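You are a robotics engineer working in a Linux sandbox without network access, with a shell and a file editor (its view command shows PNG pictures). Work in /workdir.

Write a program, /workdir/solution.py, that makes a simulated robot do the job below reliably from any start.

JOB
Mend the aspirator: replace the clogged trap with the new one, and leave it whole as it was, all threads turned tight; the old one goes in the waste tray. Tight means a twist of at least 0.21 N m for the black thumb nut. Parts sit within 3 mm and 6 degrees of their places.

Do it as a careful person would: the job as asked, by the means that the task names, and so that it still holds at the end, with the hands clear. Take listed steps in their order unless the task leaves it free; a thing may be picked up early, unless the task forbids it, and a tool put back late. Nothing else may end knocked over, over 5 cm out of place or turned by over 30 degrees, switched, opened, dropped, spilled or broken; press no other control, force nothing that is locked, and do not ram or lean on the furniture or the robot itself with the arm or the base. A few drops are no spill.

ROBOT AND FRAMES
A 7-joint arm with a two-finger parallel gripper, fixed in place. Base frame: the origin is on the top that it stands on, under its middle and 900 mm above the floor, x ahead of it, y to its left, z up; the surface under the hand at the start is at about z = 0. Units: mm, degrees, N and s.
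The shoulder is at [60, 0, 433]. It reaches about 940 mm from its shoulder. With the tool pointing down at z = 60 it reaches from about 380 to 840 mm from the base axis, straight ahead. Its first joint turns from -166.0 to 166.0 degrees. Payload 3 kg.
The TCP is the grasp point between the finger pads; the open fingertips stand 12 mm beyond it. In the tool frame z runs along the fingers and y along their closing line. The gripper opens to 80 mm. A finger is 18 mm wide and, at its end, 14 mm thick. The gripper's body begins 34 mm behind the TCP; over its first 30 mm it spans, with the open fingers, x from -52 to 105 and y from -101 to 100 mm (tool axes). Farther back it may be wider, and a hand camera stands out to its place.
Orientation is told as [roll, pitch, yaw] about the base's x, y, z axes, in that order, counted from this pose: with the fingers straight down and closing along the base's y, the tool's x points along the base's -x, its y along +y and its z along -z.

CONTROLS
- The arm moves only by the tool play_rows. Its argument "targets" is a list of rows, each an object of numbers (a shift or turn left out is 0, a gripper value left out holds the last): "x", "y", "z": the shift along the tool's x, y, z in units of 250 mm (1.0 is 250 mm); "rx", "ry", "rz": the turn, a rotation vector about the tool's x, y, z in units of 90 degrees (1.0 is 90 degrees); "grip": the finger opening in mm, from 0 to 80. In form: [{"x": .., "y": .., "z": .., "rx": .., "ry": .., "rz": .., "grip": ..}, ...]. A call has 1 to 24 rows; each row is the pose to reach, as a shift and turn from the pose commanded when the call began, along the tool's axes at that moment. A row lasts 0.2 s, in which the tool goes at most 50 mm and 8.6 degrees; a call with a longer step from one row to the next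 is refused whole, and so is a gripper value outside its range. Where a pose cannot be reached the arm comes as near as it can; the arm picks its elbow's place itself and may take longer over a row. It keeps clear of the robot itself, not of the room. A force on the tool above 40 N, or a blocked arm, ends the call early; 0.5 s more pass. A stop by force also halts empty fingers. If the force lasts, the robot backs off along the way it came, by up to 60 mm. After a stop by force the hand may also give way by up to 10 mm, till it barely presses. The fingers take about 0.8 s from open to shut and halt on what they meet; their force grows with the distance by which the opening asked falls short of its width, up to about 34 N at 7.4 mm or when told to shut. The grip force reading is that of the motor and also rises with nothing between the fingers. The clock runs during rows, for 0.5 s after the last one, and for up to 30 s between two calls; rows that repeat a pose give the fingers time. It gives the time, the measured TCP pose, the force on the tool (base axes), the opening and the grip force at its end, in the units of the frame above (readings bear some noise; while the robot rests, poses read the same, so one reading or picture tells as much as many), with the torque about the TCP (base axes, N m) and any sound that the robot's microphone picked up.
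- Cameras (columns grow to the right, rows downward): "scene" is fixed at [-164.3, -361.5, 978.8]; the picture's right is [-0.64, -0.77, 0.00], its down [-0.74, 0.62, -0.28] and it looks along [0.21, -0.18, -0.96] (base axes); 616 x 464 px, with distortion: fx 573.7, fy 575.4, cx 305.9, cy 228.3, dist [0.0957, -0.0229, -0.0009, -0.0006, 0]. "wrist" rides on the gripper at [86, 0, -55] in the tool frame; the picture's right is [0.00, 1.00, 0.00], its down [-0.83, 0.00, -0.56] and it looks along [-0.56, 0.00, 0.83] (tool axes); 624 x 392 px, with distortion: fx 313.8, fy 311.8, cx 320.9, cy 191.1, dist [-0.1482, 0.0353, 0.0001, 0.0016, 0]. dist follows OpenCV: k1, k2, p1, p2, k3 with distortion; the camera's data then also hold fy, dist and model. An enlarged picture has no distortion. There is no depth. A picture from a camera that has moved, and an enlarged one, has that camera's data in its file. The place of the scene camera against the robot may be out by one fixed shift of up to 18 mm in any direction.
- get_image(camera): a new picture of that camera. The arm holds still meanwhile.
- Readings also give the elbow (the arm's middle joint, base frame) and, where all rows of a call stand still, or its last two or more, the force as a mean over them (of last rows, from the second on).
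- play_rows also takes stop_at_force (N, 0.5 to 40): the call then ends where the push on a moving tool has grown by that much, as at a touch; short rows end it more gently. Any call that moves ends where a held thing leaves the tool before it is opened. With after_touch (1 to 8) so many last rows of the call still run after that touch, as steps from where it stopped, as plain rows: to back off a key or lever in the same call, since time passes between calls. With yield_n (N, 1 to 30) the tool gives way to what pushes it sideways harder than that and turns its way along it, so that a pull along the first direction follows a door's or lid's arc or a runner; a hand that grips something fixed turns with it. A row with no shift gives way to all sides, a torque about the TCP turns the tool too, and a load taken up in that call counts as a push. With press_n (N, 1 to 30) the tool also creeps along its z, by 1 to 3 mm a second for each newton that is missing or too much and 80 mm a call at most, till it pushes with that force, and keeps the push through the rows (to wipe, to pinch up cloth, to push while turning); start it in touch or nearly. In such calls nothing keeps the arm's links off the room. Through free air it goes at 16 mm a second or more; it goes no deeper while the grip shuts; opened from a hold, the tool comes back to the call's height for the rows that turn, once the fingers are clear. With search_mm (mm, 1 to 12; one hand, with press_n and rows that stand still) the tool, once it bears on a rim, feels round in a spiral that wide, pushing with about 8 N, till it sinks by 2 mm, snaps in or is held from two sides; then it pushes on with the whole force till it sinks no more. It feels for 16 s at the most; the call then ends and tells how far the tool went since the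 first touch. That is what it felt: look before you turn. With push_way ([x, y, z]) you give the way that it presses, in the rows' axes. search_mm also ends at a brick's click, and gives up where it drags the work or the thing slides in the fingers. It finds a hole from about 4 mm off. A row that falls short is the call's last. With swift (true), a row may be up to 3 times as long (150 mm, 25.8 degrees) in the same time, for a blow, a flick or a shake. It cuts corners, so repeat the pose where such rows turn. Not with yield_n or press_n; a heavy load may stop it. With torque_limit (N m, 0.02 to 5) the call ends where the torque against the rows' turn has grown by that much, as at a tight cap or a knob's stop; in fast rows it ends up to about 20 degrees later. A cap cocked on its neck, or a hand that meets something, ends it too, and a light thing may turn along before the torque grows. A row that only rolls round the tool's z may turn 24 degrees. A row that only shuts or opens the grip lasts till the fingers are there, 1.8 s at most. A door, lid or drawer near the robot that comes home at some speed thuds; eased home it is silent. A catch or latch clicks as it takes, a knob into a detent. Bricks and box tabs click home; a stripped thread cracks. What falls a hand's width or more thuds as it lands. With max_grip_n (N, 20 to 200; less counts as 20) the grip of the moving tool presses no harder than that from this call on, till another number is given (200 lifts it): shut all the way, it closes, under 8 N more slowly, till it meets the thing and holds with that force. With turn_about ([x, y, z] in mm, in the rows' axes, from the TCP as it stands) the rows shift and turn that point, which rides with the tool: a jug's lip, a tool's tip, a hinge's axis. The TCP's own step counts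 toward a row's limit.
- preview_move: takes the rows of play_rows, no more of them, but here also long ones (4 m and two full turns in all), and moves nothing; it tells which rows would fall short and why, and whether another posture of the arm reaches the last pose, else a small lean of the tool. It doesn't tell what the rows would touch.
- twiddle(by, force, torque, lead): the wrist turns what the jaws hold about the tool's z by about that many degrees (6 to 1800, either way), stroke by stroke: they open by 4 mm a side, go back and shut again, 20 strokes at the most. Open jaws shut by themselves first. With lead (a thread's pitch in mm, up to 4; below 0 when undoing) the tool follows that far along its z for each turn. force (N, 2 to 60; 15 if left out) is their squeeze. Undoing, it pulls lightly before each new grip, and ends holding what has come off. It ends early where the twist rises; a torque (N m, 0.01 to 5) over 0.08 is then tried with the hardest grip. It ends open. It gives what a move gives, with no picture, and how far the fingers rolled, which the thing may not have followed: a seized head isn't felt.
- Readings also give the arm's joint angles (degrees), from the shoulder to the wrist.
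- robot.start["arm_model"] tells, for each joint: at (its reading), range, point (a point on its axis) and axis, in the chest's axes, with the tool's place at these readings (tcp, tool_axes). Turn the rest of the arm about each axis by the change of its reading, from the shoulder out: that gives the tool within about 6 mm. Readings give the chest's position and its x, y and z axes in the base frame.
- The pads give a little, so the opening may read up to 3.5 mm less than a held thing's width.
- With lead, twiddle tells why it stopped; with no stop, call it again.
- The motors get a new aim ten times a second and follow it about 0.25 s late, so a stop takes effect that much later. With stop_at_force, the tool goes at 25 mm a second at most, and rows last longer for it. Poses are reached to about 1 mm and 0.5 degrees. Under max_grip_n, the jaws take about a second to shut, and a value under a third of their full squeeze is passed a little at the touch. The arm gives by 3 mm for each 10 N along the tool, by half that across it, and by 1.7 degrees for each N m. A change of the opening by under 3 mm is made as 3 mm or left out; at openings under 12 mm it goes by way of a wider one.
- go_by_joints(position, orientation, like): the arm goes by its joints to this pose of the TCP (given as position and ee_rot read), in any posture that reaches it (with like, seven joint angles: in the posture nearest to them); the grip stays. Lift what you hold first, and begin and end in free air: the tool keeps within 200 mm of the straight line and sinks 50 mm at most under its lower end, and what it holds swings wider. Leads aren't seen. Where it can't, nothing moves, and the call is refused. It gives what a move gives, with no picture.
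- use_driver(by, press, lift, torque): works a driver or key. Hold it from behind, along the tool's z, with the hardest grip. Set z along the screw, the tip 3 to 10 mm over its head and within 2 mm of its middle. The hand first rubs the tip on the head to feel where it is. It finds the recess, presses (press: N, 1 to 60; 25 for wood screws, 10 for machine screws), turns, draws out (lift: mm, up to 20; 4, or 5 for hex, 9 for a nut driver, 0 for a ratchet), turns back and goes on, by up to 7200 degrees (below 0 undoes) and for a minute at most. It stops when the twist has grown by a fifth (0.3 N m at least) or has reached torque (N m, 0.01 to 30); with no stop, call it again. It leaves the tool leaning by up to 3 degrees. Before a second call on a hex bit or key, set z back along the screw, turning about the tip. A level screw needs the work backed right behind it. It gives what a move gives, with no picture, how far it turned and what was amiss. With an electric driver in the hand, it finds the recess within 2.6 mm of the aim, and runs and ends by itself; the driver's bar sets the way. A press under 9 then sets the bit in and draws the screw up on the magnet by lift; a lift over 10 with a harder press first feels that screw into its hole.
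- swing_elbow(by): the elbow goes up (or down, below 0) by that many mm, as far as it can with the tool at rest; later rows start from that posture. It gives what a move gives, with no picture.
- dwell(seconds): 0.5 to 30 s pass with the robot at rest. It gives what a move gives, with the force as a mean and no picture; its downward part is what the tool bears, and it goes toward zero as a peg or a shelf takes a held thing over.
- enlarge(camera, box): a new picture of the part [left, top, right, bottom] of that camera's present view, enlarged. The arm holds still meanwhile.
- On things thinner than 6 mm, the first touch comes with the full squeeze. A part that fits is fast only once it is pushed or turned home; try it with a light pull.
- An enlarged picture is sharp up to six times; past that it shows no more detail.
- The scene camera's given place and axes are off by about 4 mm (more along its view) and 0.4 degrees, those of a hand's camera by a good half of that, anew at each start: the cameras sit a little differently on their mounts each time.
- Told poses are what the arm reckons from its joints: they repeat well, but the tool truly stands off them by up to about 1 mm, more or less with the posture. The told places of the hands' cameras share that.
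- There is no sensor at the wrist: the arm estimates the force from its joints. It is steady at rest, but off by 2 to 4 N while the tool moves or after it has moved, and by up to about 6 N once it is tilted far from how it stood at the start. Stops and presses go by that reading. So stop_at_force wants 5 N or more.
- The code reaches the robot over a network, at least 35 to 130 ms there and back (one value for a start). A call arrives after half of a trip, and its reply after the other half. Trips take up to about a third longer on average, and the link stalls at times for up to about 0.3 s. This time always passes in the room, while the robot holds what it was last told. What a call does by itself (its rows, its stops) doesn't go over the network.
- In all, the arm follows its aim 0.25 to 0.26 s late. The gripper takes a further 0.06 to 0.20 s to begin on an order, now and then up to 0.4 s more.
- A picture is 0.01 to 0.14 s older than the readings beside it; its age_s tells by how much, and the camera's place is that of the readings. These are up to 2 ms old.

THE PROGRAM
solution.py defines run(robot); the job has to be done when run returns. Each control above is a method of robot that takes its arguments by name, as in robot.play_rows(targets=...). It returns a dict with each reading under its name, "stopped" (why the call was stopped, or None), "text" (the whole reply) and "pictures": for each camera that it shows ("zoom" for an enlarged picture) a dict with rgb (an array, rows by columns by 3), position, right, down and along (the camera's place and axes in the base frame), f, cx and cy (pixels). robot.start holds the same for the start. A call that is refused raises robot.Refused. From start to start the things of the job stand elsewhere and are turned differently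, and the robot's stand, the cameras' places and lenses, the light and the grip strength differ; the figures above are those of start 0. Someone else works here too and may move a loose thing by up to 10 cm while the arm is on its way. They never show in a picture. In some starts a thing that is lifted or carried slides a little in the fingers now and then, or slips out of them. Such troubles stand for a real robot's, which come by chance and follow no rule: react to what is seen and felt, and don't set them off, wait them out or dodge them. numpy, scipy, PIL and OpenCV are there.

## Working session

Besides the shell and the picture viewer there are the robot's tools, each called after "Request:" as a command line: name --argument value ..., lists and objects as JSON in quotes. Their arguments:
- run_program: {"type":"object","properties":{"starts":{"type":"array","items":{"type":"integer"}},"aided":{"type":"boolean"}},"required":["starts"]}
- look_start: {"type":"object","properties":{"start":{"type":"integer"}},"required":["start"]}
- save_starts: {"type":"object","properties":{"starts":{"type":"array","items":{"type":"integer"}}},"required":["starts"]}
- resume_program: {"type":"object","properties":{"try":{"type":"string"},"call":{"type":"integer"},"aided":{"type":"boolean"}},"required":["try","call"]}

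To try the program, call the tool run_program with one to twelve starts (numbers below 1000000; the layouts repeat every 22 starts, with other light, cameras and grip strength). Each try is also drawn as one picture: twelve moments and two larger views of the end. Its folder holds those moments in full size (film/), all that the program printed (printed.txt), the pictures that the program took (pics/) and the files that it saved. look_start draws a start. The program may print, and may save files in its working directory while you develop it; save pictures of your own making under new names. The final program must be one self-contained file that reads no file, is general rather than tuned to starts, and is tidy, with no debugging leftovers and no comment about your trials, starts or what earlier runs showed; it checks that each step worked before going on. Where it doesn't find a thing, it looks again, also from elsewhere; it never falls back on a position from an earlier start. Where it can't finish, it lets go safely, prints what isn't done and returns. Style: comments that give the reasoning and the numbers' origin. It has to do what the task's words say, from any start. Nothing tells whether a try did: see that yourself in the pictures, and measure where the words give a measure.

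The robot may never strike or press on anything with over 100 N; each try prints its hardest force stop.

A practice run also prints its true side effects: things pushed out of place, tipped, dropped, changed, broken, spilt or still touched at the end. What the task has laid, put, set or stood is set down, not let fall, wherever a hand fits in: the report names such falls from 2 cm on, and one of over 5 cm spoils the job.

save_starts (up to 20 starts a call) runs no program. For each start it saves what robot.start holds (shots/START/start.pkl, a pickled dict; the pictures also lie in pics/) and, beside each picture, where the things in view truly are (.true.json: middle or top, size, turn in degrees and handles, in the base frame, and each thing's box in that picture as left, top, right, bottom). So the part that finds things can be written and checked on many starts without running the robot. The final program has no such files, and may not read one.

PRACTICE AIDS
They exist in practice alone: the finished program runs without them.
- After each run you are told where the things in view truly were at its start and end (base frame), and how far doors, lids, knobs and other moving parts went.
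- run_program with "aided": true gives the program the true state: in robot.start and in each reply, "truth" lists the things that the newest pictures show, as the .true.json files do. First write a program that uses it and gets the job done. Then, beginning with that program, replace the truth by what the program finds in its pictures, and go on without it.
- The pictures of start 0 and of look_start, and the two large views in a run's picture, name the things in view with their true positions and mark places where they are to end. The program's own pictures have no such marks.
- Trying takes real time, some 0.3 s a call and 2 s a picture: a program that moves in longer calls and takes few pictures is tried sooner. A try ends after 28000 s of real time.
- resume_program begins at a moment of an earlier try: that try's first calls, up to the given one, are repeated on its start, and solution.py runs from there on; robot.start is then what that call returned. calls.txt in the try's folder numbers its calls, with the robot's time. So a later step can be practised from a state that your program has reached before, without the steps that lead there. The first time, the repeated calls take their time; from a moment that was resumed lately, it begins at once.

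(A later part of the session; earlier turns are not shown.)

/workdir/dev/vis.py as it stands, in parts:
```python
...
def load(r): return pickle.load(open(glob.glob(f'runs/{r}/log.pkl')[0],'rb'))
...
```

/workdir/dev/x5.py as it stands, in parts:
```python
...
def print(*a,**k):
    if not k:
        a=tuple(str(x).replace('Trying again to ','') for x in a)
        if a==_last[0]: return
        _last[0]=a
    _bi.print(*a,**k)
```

Request:
run_program --starts '[91,92,93,94,95,96,97,98,99,100,101,102]'

```text
start 91: the program ran to its end; ended at 1046 s after 704 calls; force stops 0; side effects: none; picture: runs/034_start91/film.png
truly, at the start (base frame, mm): new trap middle [557.0, 544.0, 40.0], turned 143.0 degrees; blue baffle middle [355.0, 376.0, 107.0], turned -124.0 degrees; clear dome middle [355.0, 376.0, 117.0], turned -124.0 degrees; clamp bar middle [355.0, 376.0, 136.0], turned -124.0 degrees; black thumb nut middle [385.0, 421.0, 149.0], turned -124.0 degrees; black thumb nut middle [325.0, 331.0, 149.0], turned -124.0 degrees; suction waste top [271.0, 161.0, 12.0], turned -124.0 degrees; leaflet middle [596.0, 221.0, 133.0], turned -116.0 degrees; waste tray middle [271.0, 161.0, 22.0], turned -124.0 degrees; aspirator middle [361.0, 372.0, 81.0], turned -124.0 degrees; folded scrub top middle [296.0, -161.0, 29.0], turned -123.0 degrees
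truly, at the end (base frame, mm): blue baffle middle [355.0, 376.0, 107.0], turned -124.0 degrees; clear dome middle [355.0, 376.0, 117.0], turned -124.0 degrees; clamp bar middle [356.0, 376.0, 136.0], turned -124.0 degrees; black thumb nut middle [385.0, 421.0, 149.0], turned 148.0 degrees; black thumb nut middle [325.0, 331.0, 149.0], turned 14.0 degrees; clogged trap middle [307.0, 157.0, 44.0], turned -147.0 degrees; suction waste top [270.0, 162.0, 12.0], turned -124.0 degrees; waste tray middle [270.0, 162.0, 22.0], turned -124.0 degrees; aspirator middle [361.0, 372.0, 81.0], turned -124.0 degrees; leaflet middle [596.0, 221.0, 133.0], turned -116.0 degrees; aspirator board middle [355.0, 376.0, 4.0], turned -124.0 degrees; folded scrub top middle [296.0, -161.0, 29.0], turned -123.0 degrees; folded scrub top middle [303.0, -161.0, 9.0], turned -125.0 degrees

start 92: the program ran to its end; ended at 1177 s after 806 calls; force stops 0; side effects: none; picture: runs/034_start92/film.png
truly, at the start (base frame, mm): new trap middle [552.0, 104.0, 40.0], turned 171.0 degrees; blue baffle middle [435.0, 182.0, 107.0], turned -148.0 degrees; clear dome middle [435.0, 182.0, 117.0], turned -148.0 degrees; clamp bar middle [435.0, 182.0, 136.0], turned -148.0 degrees; black thumb nut middle [481.0, 211.0, 149.0], turned -148.0 degrees; black thumb nut middle [390.0, 153.0, 149.0], turned -148.0 degrees; suction waste top [272.0, 20.0, 12.0], turned -148.0 degrees; aspirator middle [439.0, 176.0, 81.0], turned -148.0 degrees; aspirator board middle [435.0, 182.0, 4.0], turned -148.0 degrees; waste tray middle [272.0, 20.0, 22.0], turned -148.0 degrees
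truly, at the end (base frame, mm): blue baffle middle [436.0, 183.0, 107.0], turned -41.0 degrees; clear dome middle [436.0, 182.0, 117.0], turned -148.0 degrees; clamp bar middle [436.0, 182.0, 136.0], turned -148.0 degrees; black thumb nut middle [481.0, 211.0, 149.0], turned 105.0 degrees; black thumb nut middle [390.0, 154.0, 149.0], turned 52.0 degrees; clogged trap middle [303.0, 2.0, 44.0], turned 177.0 degrees; suction waste top [273.0, 20.0, 12.0], turned -148.0 degrees; waste tray middle [273.0, 20.0, 22.0], turned -148.0 degrees; aspirator middle [440.0, 176.0, 81.0], turned -148.0 degrees; aspirator board middle [436.0, 182.0, 4.0], turned -148.0 degrees; leaflet middle [627.0, -58.0, 133.0], turned -149.0 degrees; folded scrub top middle [167.0, -286.0, 29.0], turned -146.0 degrees; folded scrub top middle [173.0, -289.0, 9.0], turned -149.0 degrees

start 93: the program ran to its end; ended at 1031 s after 635 calls; force stops 0; side effects: none; picture: runs/034_start93/film.png
truly, at the start (base frame, mm): new trap middle [276.0, 714.0, 40.0], turned -54.0 degrees; blue baffle middle [157.0, 507.0, 107.0], turned -98.0 degrees; clear dome middle [157.0, 507.0, 117.0], turned -98.0 degrees; clamp bar middle [157.0, 507.0, 136.0], turned -98.0 degrees; black thumb nut middle [165.0, 560.0, 149.0], turned -98.0 degrees; black thumb nut middle [150.0, 453.0, 149.0], turned -98.0 degrees; suction waste top [176.0, 277.0, 12.0], turned -98.0 degrees; aspirator middle [165.0, 506.0, 81.0], turned -98.0 degrees; aspirator board middle [157.0, 507.0, 4.0], turned -98.0 degrees
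truly, at the end (base frame, mm): blue baffle middle [158.0, 506.0, 107.0], turned -98.0 degrees; clear dome middle [158.0, 506.0, 117.0], turned -98.0 degrees; clamp bar middle [158.0, 507.0, 136.0], turned -98.0 degrees; black thumb nut middle [165.0, 560.0, 149.0], turned 85.0 degrees; black thumb nut middle [151.0, 453.0, 149.0], turned -18.0 degrees; clogged trap middle [211.0, 288.0, 44.0], turned -118.0 degrees; suction waste top [176.0, 277.0, 12.0], turned -98.0 degrees; waste tray middle [176.0, 277.0, 22.0], turned -98.0 degrees; aspirator middle [165.0, 505.0, 81.0], turned -98.0 degrees; leaflet middle [468.0, 404.0, 133.0], turned -91.0 degrees; aspirator board middle [157.0, 507.0, 4.0], turned -98.0 degrees; folded scrub top middle [341.0, -1.0, 29.0], turned -97.0 degrees; folded scrub top middle [348.0, 2.0, 9.0], turned -99.0 degrees

start 94: the program ran to its end; ended at 1094 s after 736 calls; force stops 0; side effects: none; picture: runs/034_start94/film.png
truly, at the start (base frame, mm): new trap middle [261.0, -333.0, 40.0], turned -102.0 degrees; blue baffle middle [160.0, -492.0, 107.0], turned -80.0 degrees; clear dome middle [160.0, -492.0, 117.0], turned -80.0 degrees; clamp bar middle [161.0, -492.0, 136.0], turned -80.0 degrees; black thumb nut middle [151.0, -439.0, 149.0], turned -80.0 degrees; black thumb nut middle [170.0, -545.0, 149.0], turned -80.0 degrees; suction waste top [250.0, -704.0, 12.0], turned -80.0 degrees; aspirator middle [168.0, -491.0, 81.0], turned -80.0 degrees; aspirator board middle [161.0, -492.0, 4.0], turned -80.0 degrees
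truly, at the end (base frame, mm): blue baffle middle [161.0, -492.0, 107.0], turned -80.0 degrees; clear dome middle [161.0, -492.0, 117.0], turned -80.0 degrees; clamp bar middle [161.0, -492.0, 136.0], turned -80.0 degrees; black thumb nut middle [151.0, -439.0, 149.0], turned 17.0 degrees; black thumb nut middle [170.0, -545.0, 149.0], turned 20.0 degrees; clogged trap middle [249.0, -705.0, 44.0], turned -75.0 degrees; suction waste top [250.0, -704.0, 12.0], turned -80.0 degrees; waste tray middle [250.0, -704.0, 22.0], turned -80.0 degrees; aspirator middle [168.0, -491.0, 81.0], turned -80.0 degrees; aspirator board middle [160.0, -492.0, 4.0], turned -80.0 degrees; leaflet middle [487.0, -458.0, 133.0], turned -72.0 degrees; folded scrub top middle [493.0, -918.0, 29.0], turned -79.0 degrees; folded scrub top middle [498.0, -913.0, 9.0], turned -81.0 degrees

start 95: the program ran to its end; ended at 1159 s after 796 calls; force stops 0; side effects: none; picture: runs/034_start95/film.png
truly, at the start (base frame, mm): new trap middle [592.0, 440.0, 40.0], turned 174.0 degrees; blue baffle middle [390.0, 386.0, 107.0], turned -127.0 degrees; clear dome middle [390.0, 386.0, 117.0], turned -127.0 degrees; clamp bar middle [390.0, 386.0, 136.0], turned -127.0 degrees; black thumb nut middle [422.0, 429.0, 149.0], turned -127.0 degrees; black thumb nut middle [357.0, 343.0, 149.0], turned -127.0 degrees; suction waste top [294.0, 177.0, 12.0], turned -127.0 degrees; aspirator middle [396.0, 382.0, 81.0], turned -127.0 degrees; leaflet middle [643.0, 206.0, 133.0], turned -122.0 degrees; aspirator board middle [390.0, 386.0, 4.0], turned -127.0 degrees; waste tray middle [294.0, 177.0, 22.0], turned -127.0 degrees
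truly, at the end (base frame, mm): blue baffle middle [390.0, 387.0, 107.0], turned 153.0 degrees; clear dome middle [391.0, 387.0, 117.0], turned -127.0 degrees; clamp bar middle [391.0, 386.0, 136.0], turned -127.0 degrees; black thumb nut middle [423.0, 429.0, 149.0], turned 156.0 degrees; black thumb nut middle [357.0, 343.0, 149.0], turned -65.0 degrees; clogged trap middle [329.0, 170.0, 44.0], turned -148.0 degrees; suction waste top [294.0, 177.0, 12.0], turned -127.0 degrees; waste tray middle [294.0, 177.0, 22.0], turned -127.0 degrees; aspirator middle [396.0, 382.0, 81.0], turned -127.0 degrees; aspirator board middle [390.0, 386.0, 4.0], turned -127.0 degrees; leaflet middle [643.0, 206.0, 133.0], turned -122.0 degrees; folded scrub top middle [301.0, -147.0, 29.0], turned -126.0 degrees; folded scrub top middle [308.0, -147.0, 9.0], turned -129.0 degrees

start 96: the program ran to its end; ended at 1170 s after 777 calls; force stops 0; side effects: none; picture: runs/034_start96/film.png
truly, at the start (base frame, mm): new trap middle [682.0, 388.0, 40.0], turned -96.0 degrees; blue baffle middle [455.0, 300.0, 107.0], turned -137.0 degrees; clear dome middle [455.0, 300.0, 117.0], turned -137.0 degrees; clamp bar middle [455.0, 300.0, 136.0], turned -137.0 degrees; black thumb nut middle [495.0, 336.0, 149.0], turned -137.0 degrees; black thumb nut middle [415.0, 263.0, 149.0], turned -137.0 degrees; suction waste top [324.0, 110.0, 12.0], turned -137.0 degrees; aspirator middle [460.0, 294.0, 81.0], turned -137.0 degrees; aspirator board middle [455.0, 300.0, 4.0], turned -137.0 degrees; waste tray middle [324.0, 110.0, 22.0], turned -137.0 degrees
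truly, at the end (base frame, mm): blue baffle middle [456.0, 301.0, 107.0], turned -138.0 degrees; clear dome middle [455.0, 300.0, 117.0], turned -137.0 degrees; clamp bar middle [455.0, 300.0, 136.0], turned -138.0 degrees; black thumb nut middle [495.0, 337.0, 149.0], turned 159.0 degrees; black thumb nut middle [415.0, 264.0, 149.0], turned 143.0 degrees; clogged trap middle [357.0, 98.0, 44.0], turned -162.0 degrees; suction waste top [324.0, 111.0, 12.0], turned -137.0 degrees; waste tray middle [324.0, 111.0, 22.0], turned -137.0 degrees; aspirator middle [460.0, 295.0, 81.0], turned -137.0 degrees; leaflet middle [648.0, 30.0, 133.0], turned -118.0 degrees; aspirator board middle [455.0, 300.0, 4.0], turned -137.0 degrees; folded scrub top middle [274.0, -209.0, 29.0], turned -136.0 degrees; folded scrub top middle [281.0, -211.0, 9.0], turned -139.0 degrees

start 97: the program ran to its end; ended at 979 s after 641 calls; force stops 0; side effects: none; picture: runs/034_start97/film.png
truly, at the start (base frame, mm): new trap middle [722.0, 305.0, 40.0], turned 71.0 degrees; blue baffle middle [494.0, 242.0, 107.0], turned -146.0 degrees; clear dome middle [494.0, 242.0, 117.0], turned -146.0 degrees; clamp bar middle [494.0, 242.0, 136.0], turned -146.0 degrees; black thumb nut middle [539.0, 272.0, 149.0], turned -146.0 degrees; black thumb nut middle [449.0, 212.0, 149.0], turned -146.0 degrees; suction waste top [336.0, 75.0, 12.0], turned -146.0 degrees; aspirator middle [498.0, 236.0, 81.0], turned -146.0 degrees; aspirator board middle [494.0, 242.0, 4.0], turned -146.0 degrees
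truly, at the end (base frame, mm): blue baffle middle [495.0, 243.0, 107.0], turned -146.0 degrees; clear dome middle [495.0, 243.0, 117.0], turned -146.0 degrees; clamp bar middle [495.0, 242.0, 136.0], turned -146.0 degrees; black thumb nut middle [539.0, 273.0, 149.0], turned 25.0 degrees; black thumb nut middle [449.0, 212.0, 149.0], turned -10.0 degrees; clogged trap middle [367.0, 56.0, 44.0], turned -170.0 degrees; suction waste top [336.0, 75.0, 12.0], turned -146.0 degrees; waste tray middle [336.0, 75.0, 22.0], turned -146.0 degrees; aspirator middle [498.0, 236.0, 81.0], turned -146.0 degrees; leaflet middle [641.0, -9.0, 133.0], turned -145.0 degrees; aspirator board middle [494.0, 242.0, 4.0], turned -146.0 degrees; folded scrub top middle [239.0, -234.0, 29.0], turned -145.0 degrees; folded scrub top middle [246.0, -236.0, 9.0], turned -147.0 degrees

start 98: the program ran to its end; ended at 1069 s after 706 calls; force stops 0; side effects: none; picture: runs/034_start98/film.png
truly, at the start (base frame, mm): new trap middle [168.0, -306.0, 40.0], turned -172.0 degrees; blue baffle middle [114.0, -499.0, 107.0], turned -86.0 degrees; clear dome middle [114.0, -499.0, 117.0], turned -86.0 degrees; clamp bar middle [114.0, -499.0, 136.0], turned -86.0 degrees; black thumb nut middle [110.0, -445.0, 149.0], turned -86.0 degrees; black thumb nut middle [118.0, -553.0, 149.0], turned -86.0 degrees; suction waste top [179.0, -720.0, 12.0], turned -86.0 degrees; aspirator middle [122.0, -498.0, 81.0], turned -86.0 degrees; aspirator board middle [114.0, -499.0, 4.0], turned -86.0 degrees
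truly, at the end (base frame, mm): blue baffle middle [114.0, -499.0, 107.0], turned -86.0 degrees; clear dome middle [114.0, -499.0, 117.0], turned -86.0 degrees; clamp bar middle [114.0, -499.0, 136.0], turned -86.0 degrees; black thumb nut middle [110.0, -445.0, 149.0], turned 92.0 degrees; black thumb nut middle [117.0, -553.0, 149.0], turned 57.0 degrees; clogged trap middle [180.0, -719.0, 44.0], turned -81.0 degrees; suction waste top [179.0, -720.0, 12.0], turned -86.0 degrees; waste tray middle [179.0, -720.0, 22.0], turned -86.0 degrees; aspirator middle [121.0, -498.0, 81.0], turned -86.0 degrees; aspirator board middle [114.0, -499.0, 4.0], turned -86.0 degrees; leaflet middle [436.0, -491.0, 133.0], turned -92.0 degrees; folded scrub top middle [398.0, -959.0, 29.0], turned -85.0 degrees; folded scrub top middle [403.0, -954.0, 9.0], turned -87.0 degrees

start 99: the program ran to its end; ended at 1129 s after 744 calls; force stops 0; side effects: none; picture: runs/034_start99/film.png
truly, at the start (base frame, mm): new trap middle [260.0, -719.0, 40.0], turned -85.0 degrees; blue baffle middle [197.0, -470.0, 107.0], turned 122.0 degrees; clear dome middle [197.0, -470.0, 117.0], turned 122.0 degrees; clamp bar middle [197.0, -470.0, 136.0], turned 122.0 degrees; black thumb nut middle [226.0, -516.0, 149.0], turned 122.0 degrees; black thumb nut middle [168.0, -425.0, 149.0], turned 122.0 degrees; suction waste top [35.0, -307.0, 12.0], turned 122.0 degrees
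truly, at the end (base frame, mm): blue baffle middle [197.0, -471.0, 107.0], turned 122.0 degrees; clear dome middle [197.0, -471.0, 117.0], turned 122.0 degrees; clamp bar middle [197.0, -471.0, 136.0], turned 122.0 degrees; black thumb nut middle [226.0, -516.0, 149.0], turned 14.0 degrees; black thumb nut middle [168.0, -425.0, 149.0], turned 176.0 degrees; clogged trap middle [36.0, -325.0, 44.0], turned 86.0 degrees; suction waste top [35.0, -307.0, 12.0], turned 122.0 degrees; aspirator middle [191.0, -474.0, 81.0], turned 122.0 degrees; aspirator board middle [197.0, -470.0, 4.0], turned 122.0 degrees; leaflet middle [-28.0, -671.0, 133.0], turned 114.0 degrees; waste tray middle [35.0, -307.0, 22.0], turned 122.0 degrees

start 100: the program ran to its end; ended at 1005 s after 651 calls; force stops 0; side effects: none; picture: runs/034_start100/film.png
truly, at the start (base frame, mm): new trap middle [716.0, 221.0, 40.0], turned -159.0 degrees; blue baffle middle [447.0, 190.0, 107.0], turned -148.0 degrees; clear dome middle [447.0, 190.0, 117.0], turned -148.0 degrees; clamp bar middle [447.0, 190.0, 136.0], turned -148.0 degrees; black thumb nut middle [493.0, 219.0, 149.0], turned -148.0 degrees; black thumb nut middle [401.0, 162.0, 149.0], turned -148.0 degrees; suction waste top [282.0, 29.0, 12.0], turned -148.0 degrees; leaflet middle [566.0, -78.0, 133.0], turned -137.0 degrees; folded scrub top middle [174.0, -276.0, 29.0], turned -147.0 degrees
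truly, at the end (base frame, mm): blue baffle middle [448.0, 190.0, 107.0], turned -148.0 degrees; clear dome middle [448.0, 190.0, 117.0], turned -149.0 degrees; clamp bar middle [448.0, 190.0, 136.0], turned -148.0 degrees; black thumb nut middle [493.0, 219.0, 149.0], turned -10.0 degrees; black thumb nut middle [401.0, 162.0, 149.0], turned -25.0 degrees; clogged trap middle [312.0, 10.0, 44.0], turned 177.0 degrees; suction waste top [282.0, 29.0, 12.0], turned -148.0 degrees; waste tray middle [282.0, 29.0, 22.0], turned -148.0 degrees; leaflet middle [566.0, -78.0, 133.0], turned -137.0 degrees; aspirator middle [451.0, 184.0, 81.0], turned -148.0 degrees; aspirator board middle [447.0, 190.0, 4.0], turned -148.0 degrees; folded scrub top middle [174.0, -276.0, 29.0], turned -147.0 degrees; folded scrub top middle [181.0, -278.0, 9.0], turned -149.0 degrees

start 101: the program ran to its end; ended at 1080 s after 727 calls; force stops 1, the hardest at 40 N; side effects: none; picture: runs/034_start101/film.png
truly, at the start (base frame, mm): new trap middle [488.0, 383.0, 40.0], turned 30.0 degrees; blue baffle middle [359.0, 404.0, 107.0], turned -123.0 degrees; clear dome middle [359.0, 404.0, 117.0], turned -123.0 degrees; clamp bar middle [359.0, 404.0, 136.0], turned -123.0 degrees; black thumb nut middle [388.0, 449.0, 149.0], turned -123.0 degrees; black thumb nut middle [329.0, 358.0, 149.0], turned -123.0 degrees; suction waste top [278.0, 188.0, 12.0], turned -123.0 degrees; leaflet middle [614.0, 240.0, 133.0], turned -114.0 degrees
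truly, at the end (base frame, mm): blue baffle middle [359.0, 404.0, 107.0], turned -123.0 degrees; clear dome middle [359.0, 404.0, 117.0], turned -123.0 degrees; clamp bar middle [359.0, 403.0, 136.0], turned -123.0 degrees; black thumb nut middle [388.0, 449.0, 149.0], turned 164.0 degrees; black thumb nut middle [329.0, 358.0, 149.0], turned -83.0 degrees; clogged trap middle [314.0, 183.0, 44.0], turned -144.0 degrees; suction waste top [278.0, 188.0, 12.0], turned -123.0 degrees; waste tray middle [278.0, 188.0, 22.0], turned -123.0 degrees; aspirator middle [365.0, 399.0, 81.0], turned -123.0 degrees; aspirator board middle [358.0, 404.0, 4.0], turned -123.0 degrees; leaflet middle [614.0, 240.0, 133.0], turned -114.0 degrees; folded scrub top middle [309.0, -134.0, 29.0], turned -122.0 degrees; folded scrub top middle [316.0, -134.0, 9.0], turned -124.0 degrees

start 102: the program ran to its end; ended at 1126 s after 774 calls; force stops 0; side effects: none; picture: runs/034_start102/film.png
truly, at the start (base frame, mm): new trap middle [340.0, -179.0, 40.0], turned -117.0 degrees; blue baffle middle [358.0, -410.0, 107.0], turned -58.0 degrees; clear dome middle [358.0, -410.0, 117.0], turned -58.0 degrees; clamp bar middle [359.0, -409.0, 136.0], turned -58.0 degrees; black thumb nut middle [330.0, -364.0, 149.0], turned -58.0 degrees; black thumb nut middle [387.0, -456.0, 149.0], turned -58.0 degrees; suction waste top [519.0, -575.0, 12.0], turned -58.0 degrees; leaflet middle [615.0, -233.0, 133.0], turned -62.0 degrees; rumpled scrub top middle [291.0, 115.0, 44.0], its own corners (two of the hem, then the upper outer ends) [[347.0, 39.0, 3.0], [269.0, 114.0, 2.0], [443.0, 114.0, 12.0], [276.0, 25.0, 1.0]], the middle of its top edge [260.0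, 226.0, 5.0], 12% lying open
truly, at the end (base frame, mm): blue baffle middle [359.0, -410.0, 107.0], turned -59.0 degrees; clear dome middle [359.0, -409.0, 117.0], turned -59.0 degrees; clamp bar middle [359.0, -409.0, 136.0], turned -59.0 degrees; black thumb nut middle [330.0, -363.0, 149.0], turned 2.0 degrees; black thumb nut middle [387.0, -455.0, 149.0], turned 61.0 degrees; clogged trap middle [519.0, -574.0, 44.0], turned -52.0 degrees; suction waste top [519.0, -575.0, 12.0], turned -58.0 degrees; waste tray middle [519.0, -575.0, 22.0], turned -58.0 degrees; aspirator middle [365.0, -405.0, 81.0], turned -58.0 degrees; aspirator board middle [358.0, -409.0, 4.0], turned -58.0 degrees; leaflet middle [615.0, -233.0, 133.0], turned -62.0 degrees; folded scrub top middle [824.0, -685.0, 29.0], turned -57.0 degrees; folded scrub top middle [826.0, -678.0, 9.0], turned -60.0 degrees
Trying again to fit the clamp bar: the clamp bar stops 2 mm over its seat
```

```bash
cd /workdir; ls runs/034_start101; head -c 1500 runs/034_start101/calls.txt; echo; grep -n -i -E "stop|force|thud|left" runs/034_start101/calls.txt | grep -v -E "stop_at_force" | head -20; for s in $(seq 91 102); do echo "$s: $(cat runs/034_start$s/printed.txt | head -5)"; done
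```

```text
calls.txt
film
film.png
pics
printed.txt
solution.py
1 0.1 s get_image
2 0.8 s get_image
3 5.0 s play_rows
4 5.9 s swing_elbow
5 8.8 s play_rows
6 8.9 s get_image
7 10.0 s play_rows
8 10.1 s enlarge
9 10.3 s enlarge
10 13.2 s play_rows
11 13.2 s enlarge
12 13.4 s enlarge
13 16.3 s play_rows
14 16.4 s enlarge
15 16.6 s enlarge
16 18.0 s play_rows
17 18.1 s enlarge
18 18.3 s enlarge
19 21.4 s play_rows
20 21.5 s enlarge
21 21.7 s enlarge
22 24.7 s play_rows
23 24.8 s enlarge
24 25.0 s enlarge
25 26.6 s swing_elbow
26 27.5 s swing_elbow
27 31.7 s play_rows
28 35.3 s play_rows
29 35.4 s get_image
30 38.4 s play_rows
31 38.5 s get_image
32 65.0 s play_rows
33 65.1 s enlarge
34 68.2 s play_rows
35 69.3 s swing_elbow
36 70.5 s play_rows
37 71.3 s play_rows
38 73.2 s play_rows
39 75.2 s play_rows
40 77.2 s play_rows
41 78.8 s play_rows
42 79.5 s play_rows
43 81.5 s play_rows
44 83.5 s play_rows
45 83.6 s enlarge
46 84.5 s play_rows
47 87.6 s play_rows
48 90.8 s play_rows
49 90.9 s enlarge
50 91.8 s play_rows
51 95.0 s play_rows
52 98.1 s play_rows
53 98.2 s enlarge
54 99.1 s play_rows
55 102.5 s play_rows
56 105.7 s play_rows
57 105.8 s enlarge
58 106.7 s play_rows
59 109.9 s play_rows
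60 113.0 s play_rows
61 113.1 s enlarge
62 114.0 s play_rows
63 117.4 s play_rows
64 120.5 s play_rows
65 120.6 s enlarge
66 121.5 s play_rows
67 124.7 s play_rows
68 127.9 s play_rows
69 128.0 s enlarge
70 128.8 s play_rows
71 132.0 s play_rows
72 135.2 s play_rows
73 135.2 s enlarge
74 136.1 s play_rows
75 139.5 s play_rows
76 140.2 s play_rows
77 141.
91: 
92: 
93: 
94: 
95: 
96: 
97: 
98: 
99: 
100: 
101: 
102: Trying again to fit the clamp bar: the clamp bar stops 2 mm over its seat
```

View /workdir/runs/034_start101/film.png

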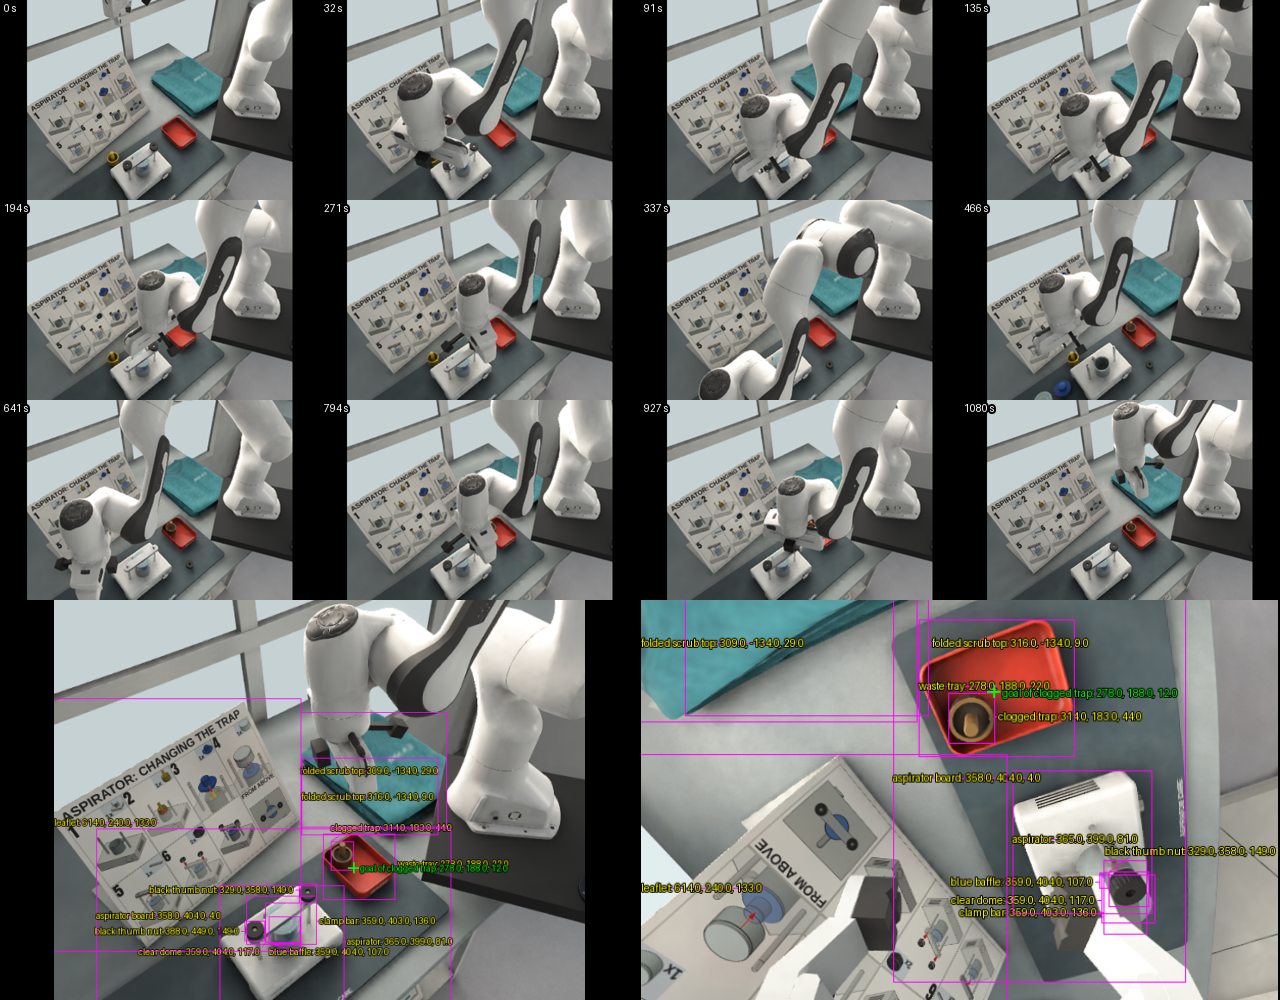

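```bash
cd /workdir; f=$(ls shots/*/pics/*.true.json | head -1); python - <<E
import json,glob
for f in sorted(glob.glob('/workdir/shots/*/pics/*.true.json'))[:6]:
    d=json.load(open(f))
    items=d if isinstance(d,list) else d.get('things',d)
    for t in items:
        if 'waste' in json.dumps(t): print(f,t)
E
```

```text
/workdir/shots/0/pics/000_scene.true.json {'name': 'suction waste', 'top': [44.0, -762.0, 12.0], 'size': [94.0, 124.0], 'yaw': -97.0}
/workdir/shots/0/pics/000_wrist.true.json {'name': 'suction waste', 'top': [44.0, -762.0, 12.0], 'size': [94.0, 124.0], 'yaw': -97.0}
/workdir/shots/1/pics/000_scene.true.json {'name': 'suction waste', 'top': [334.0, 83.0, 12.0], 'size': [94.0, 124.0], 'yaw': -144.0}
/workdir/shots/1/pics/000_wrist.true.json {'name': 'suction waste', 'top': [334.0, 83.0, 12.0], 'size': [94.0, 124.0], 'yaw': -144.0}
/workdir/shots/10/pics/000_scene.true.json {'name': 'suction waste', 'top': [179.0, -720.0, 12.0], 'size': [94.0, 124.0], 'yaw': -86.0}
/workdir/shots/10/pics/000_wrist.true.json {'name': 'suction waste', 'top': [179.0, -720.0, 12.0], 'size': [94.0, 124.0], 'yaw': -86.0}
```

```bash
cd /workdir && cat dev/hook.py | head -120; cat dev/sumup.py
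```

```text
# ---- practice hook (not part of the final program)
import pickle as _pk, time as _tm, traceback as _tb
_LOG=[]; _TR=open('trace.txt','w'); _J=[None]; _N=[0]
def _t(*a): print(*a,file=_TR,flush=True)
def _r(v,n=1): return np.round(np.asarray(v,float),n).tolist()
_fit=fit
_names={id(v):k for k,v in dict(NUT=NUT,BAR=BAR,DOME=DOME,BAFFLE=BAFFLE,TRAP=TRAP,TRAY=TRAY,CLAMP=CLAMP).items()}
def _stack(): return '/'.join(f.name for f in _tb.extract_stack() if f.name not in('run','do','step','fit','_stack','_note','<module>','_run','send','play','main','<listcomp>') and f.filename==_run.__code__.co_filename)
def fit(view,shape,pose,frame,spans,play,step=0.8):
    p,q=_fit(view,shape,pose,frame,spans,play,step); j=_J[0]
    if not hasattr(view,'idx'):
        view.idx=len(_LOG); e={k:v for k,v in view.picture.items() if k!='rgb'}
        e.update(jpg=cv2.imencode('.jpg',view.picture['rgb'][...,::-1],[1,93])[1].tobytes(),tool=(j.arm.tool.p,j.arm.tool.R),width=j.arm.width,mount=j.arm.mount,fits=[],tag=_stack(),board=(j.board.p,j.board.R)); _LOG.append(e)
    _LOG[view.idx]['fits'].append((_names.get(id(shape)),p.p,p.R,q,pose.p,pose.R))
    h=j.arm.tool.inverse()@p
    _t('  fit',view.idx,_stack(),_names.get(id(shape)),'q %.2f'%q,'board',_r(j.board.to_local(p.p),2),'d',_r(frame.R.T@(p.p-pose.p),2),'tilt %.1f'%p.tilt,'hand',_r(h.p,2))
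    return p,q
_note0=Arm.note
def _note(self,r):
    _note0(self,r); j=_J[0]; _N[0]+=1
    b=j.board if j is not None and j.board is not None else Pose([0,0,0])
    _t(r['time_s'],_stack(),_r(b.to_local(self.tool.p)),_r(r['ee_rot']),'F',r['wrist_force'],'T',r['wrist_torque'][2],'w',r['width'],'q',[int(v) for v in r['joint angles']][2:4],int(r['joint angles'][0]),[v for k,v in r.items() if 'reach' in k and v!='row 1'] or '',(r['stopped'] or '')[:110],[l for l in r['text'].split('\n') if 'sound' in l or 'hear' in l] or '')
Arm.note=_note
_init=Job.__init__
def _i(self,robot): _init(self,robot); _J[0]=self
Job.__init__=_i
_run=run
def run(robot):
    t0=_tm.time()
    try: _run(robot)
    finally:
        _pk.dump(_LOG,open('log.pkl','wb')); j=_J[0]
        _t('mount',_r(j.arm.mount,2),'board',_r(j.board.p,2),j.board.yaw)
        print('sim',j.arm.reply['time_s'],'real',int(_tm.time()-t0),'cpu',int(_tm.process_time()))
# sumup.py RUN : anomalies and tightening of every start of a run
import re,sys,glob,numpy as np
for d in sorted(glob.glob(f'runs/{sys.argv[1]}_start*'),key=lambda s:int(s.split('start')[1])):
    L=open(d+'/trace.txt').read().split('\n'); out=[]; tight=[]; tw=[]; off=[]; closed=False; best={}
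    for i,l in enumerate(L):
        m=re.match(r'  fit (\d+) (\S+) (\S+) q (\S+) board (\[.*?\]) d (\[.*?\]) tilt (\S+)',l)
        if m:
            k=(int(m[1]),m[2],m[3]); q=float(m[4])
            if 'glance' in m[2] or 'scan' in m[2]: k+=(i,)
            if k not in best or q>best[k][0]+0.1: best[k]=(q,eval(m[5]),eval(m[6]),float(m[7]))
            continue
        if 'limit' in l or 'left' in l or 'blocked' in l or 'short' in l or 'felt' in l or 'thud' in l or 'crack' in l: out.append('   '+l[:230])
        f=re.search(r' F (\[.*?\])',l)
        if f and np.hypot(*eval(f[1])[:2])>9.5: out.append('   '+l[:130])
        if 'enter/settle/move' in l and 'enter/move' in L[i-1] or 'follow_nut/settle ' in l or ' screw_on/lower_onto [' in l: out.append('   '+L[i-1][:100])
        m=re.search(r' T (\S+) w (\S+)',l)
        if m and 'tighten/' in l:
            if 'twist' in l: (tw if closed else off).append(float(m[1]))
            elif l.split()[1].endswith('tighten/grip'):
                if closed:
                    t=np.array(tw)-np.mean(off[1:]); tight.append('%d:%.2f/%.2f'%(len(t),t[-3:].mean(),t.max())); tw=[];off=[]
                closed=not closed
    for k,(q,b,dd,t) in best.items():
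        if 'calibrate' in k[1] or 'find_' in k[1] or 'scan' in k[1]: continue
        if 'locate/see_in_stack' in k[1]: dd=[dd[0],dd[1],round(dd[2]+4.5,1)]
        if 'glance' in k[1]: continue
        if k[2]=='DOME' and -5.2<dd[2]<0 and q>0.6: continue
        if k[2]=='DOME' and abs(dd[2]+3.2)<1 and q>0.6: continue
        if q<0.58 or np.linalg.norm(dd)>(3.5 if 'see' in k[1] or 'glance' in k[1] else 2.2): out.append(f'   fit {k[:3]} q{q} at {np.round(b).tolist()} d {dd} tilt {t}')
    print(d[5:],'tight',' '.join(tight))
    if '-q' not in sys.argv: print('\n'.join(out[:12])) if out else None
```

```bash
cd /workdir && for s in $(seq 91 102); do echo -n "$s: $(ls runs/034_start$s/pics | grep -c -v json) pics, "; grep -c enlarge runs/034_start$s/calls.txt; done; ls runs/034_start101/pics | head -8; ls runs/034_start101/pics | tail -4; cat runs/034_start101/pics/$(ls runs/034_start101/pics | grep json | sed -n 10p); awk 'NF>4' runs/034_start101/calls.txt | head
```

```text
91: 116 pics, 102
92: 119 pics, 104
93: 115 pics, 101
94: 116 pics, 102
95: 116 pics, 102
96: 118 pics, 104
97: 117 pics, 103
98: 116 pics, 102
99: 116 pics, 102
100: 115 pics, 101
101: 116 pics, 102
102: 119 pics, 105
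000_scene.json
000_scene.png
000_wrist.json
000_wrist.png
001_scene.json
001_scene.png
002_wrist.json
002_wrist.png
777_zoom.json
777_zoom.png
778_wrist.json
778_wrist.png
{"position": [256.8, 369.0, 289.5], "right": [-0.809, 0.5878, 0.0003], "down": [0.4855, 0.6678, 0.5642], "along": [0.3314, 0.4565, -0.8257], "f": 1347.2, "cx": 731.8, "cy": -69.1, "age_s": 0.021}
```

```bash
cd /workdir && cat > dev/sheet.py <<'E'
import sys,glob,cv2,numpy as np,os
d,lo,hi=sys.argv[1],int(sys.argv[2]),int(sys.argv[3])
fs=sorted(glob.glob(f'runs/{d}/pics/*.png'),key=lambda f:int(os.path.basename(f).split('_')[0]))[lo:hi]
ims=[]
for f in fs:
    im=cv2.resize(cv2.imread(f),(240,150)); cv2.putText(im,os.path.basename(f)[:-4],(2,14),0,0.5,(0,255,255),1); ims.append(im)
while len(ims)%6: ims.append(np.zeros_like(ims[0]))
cv2.imwrite(sys.argv[4],np.vstack([np.hstack(ims[i:i+6]) for i in range(0,len(ims),6)]))
E
python dev/sheet.py 034_start101 28 88 dev/s101.png; python dev/sheet.py 034_start92 48 84 dev/s92.png;  python dev/sheet.py 034_start95 48 84 dev/s95.png
```

```text
(no output)
```

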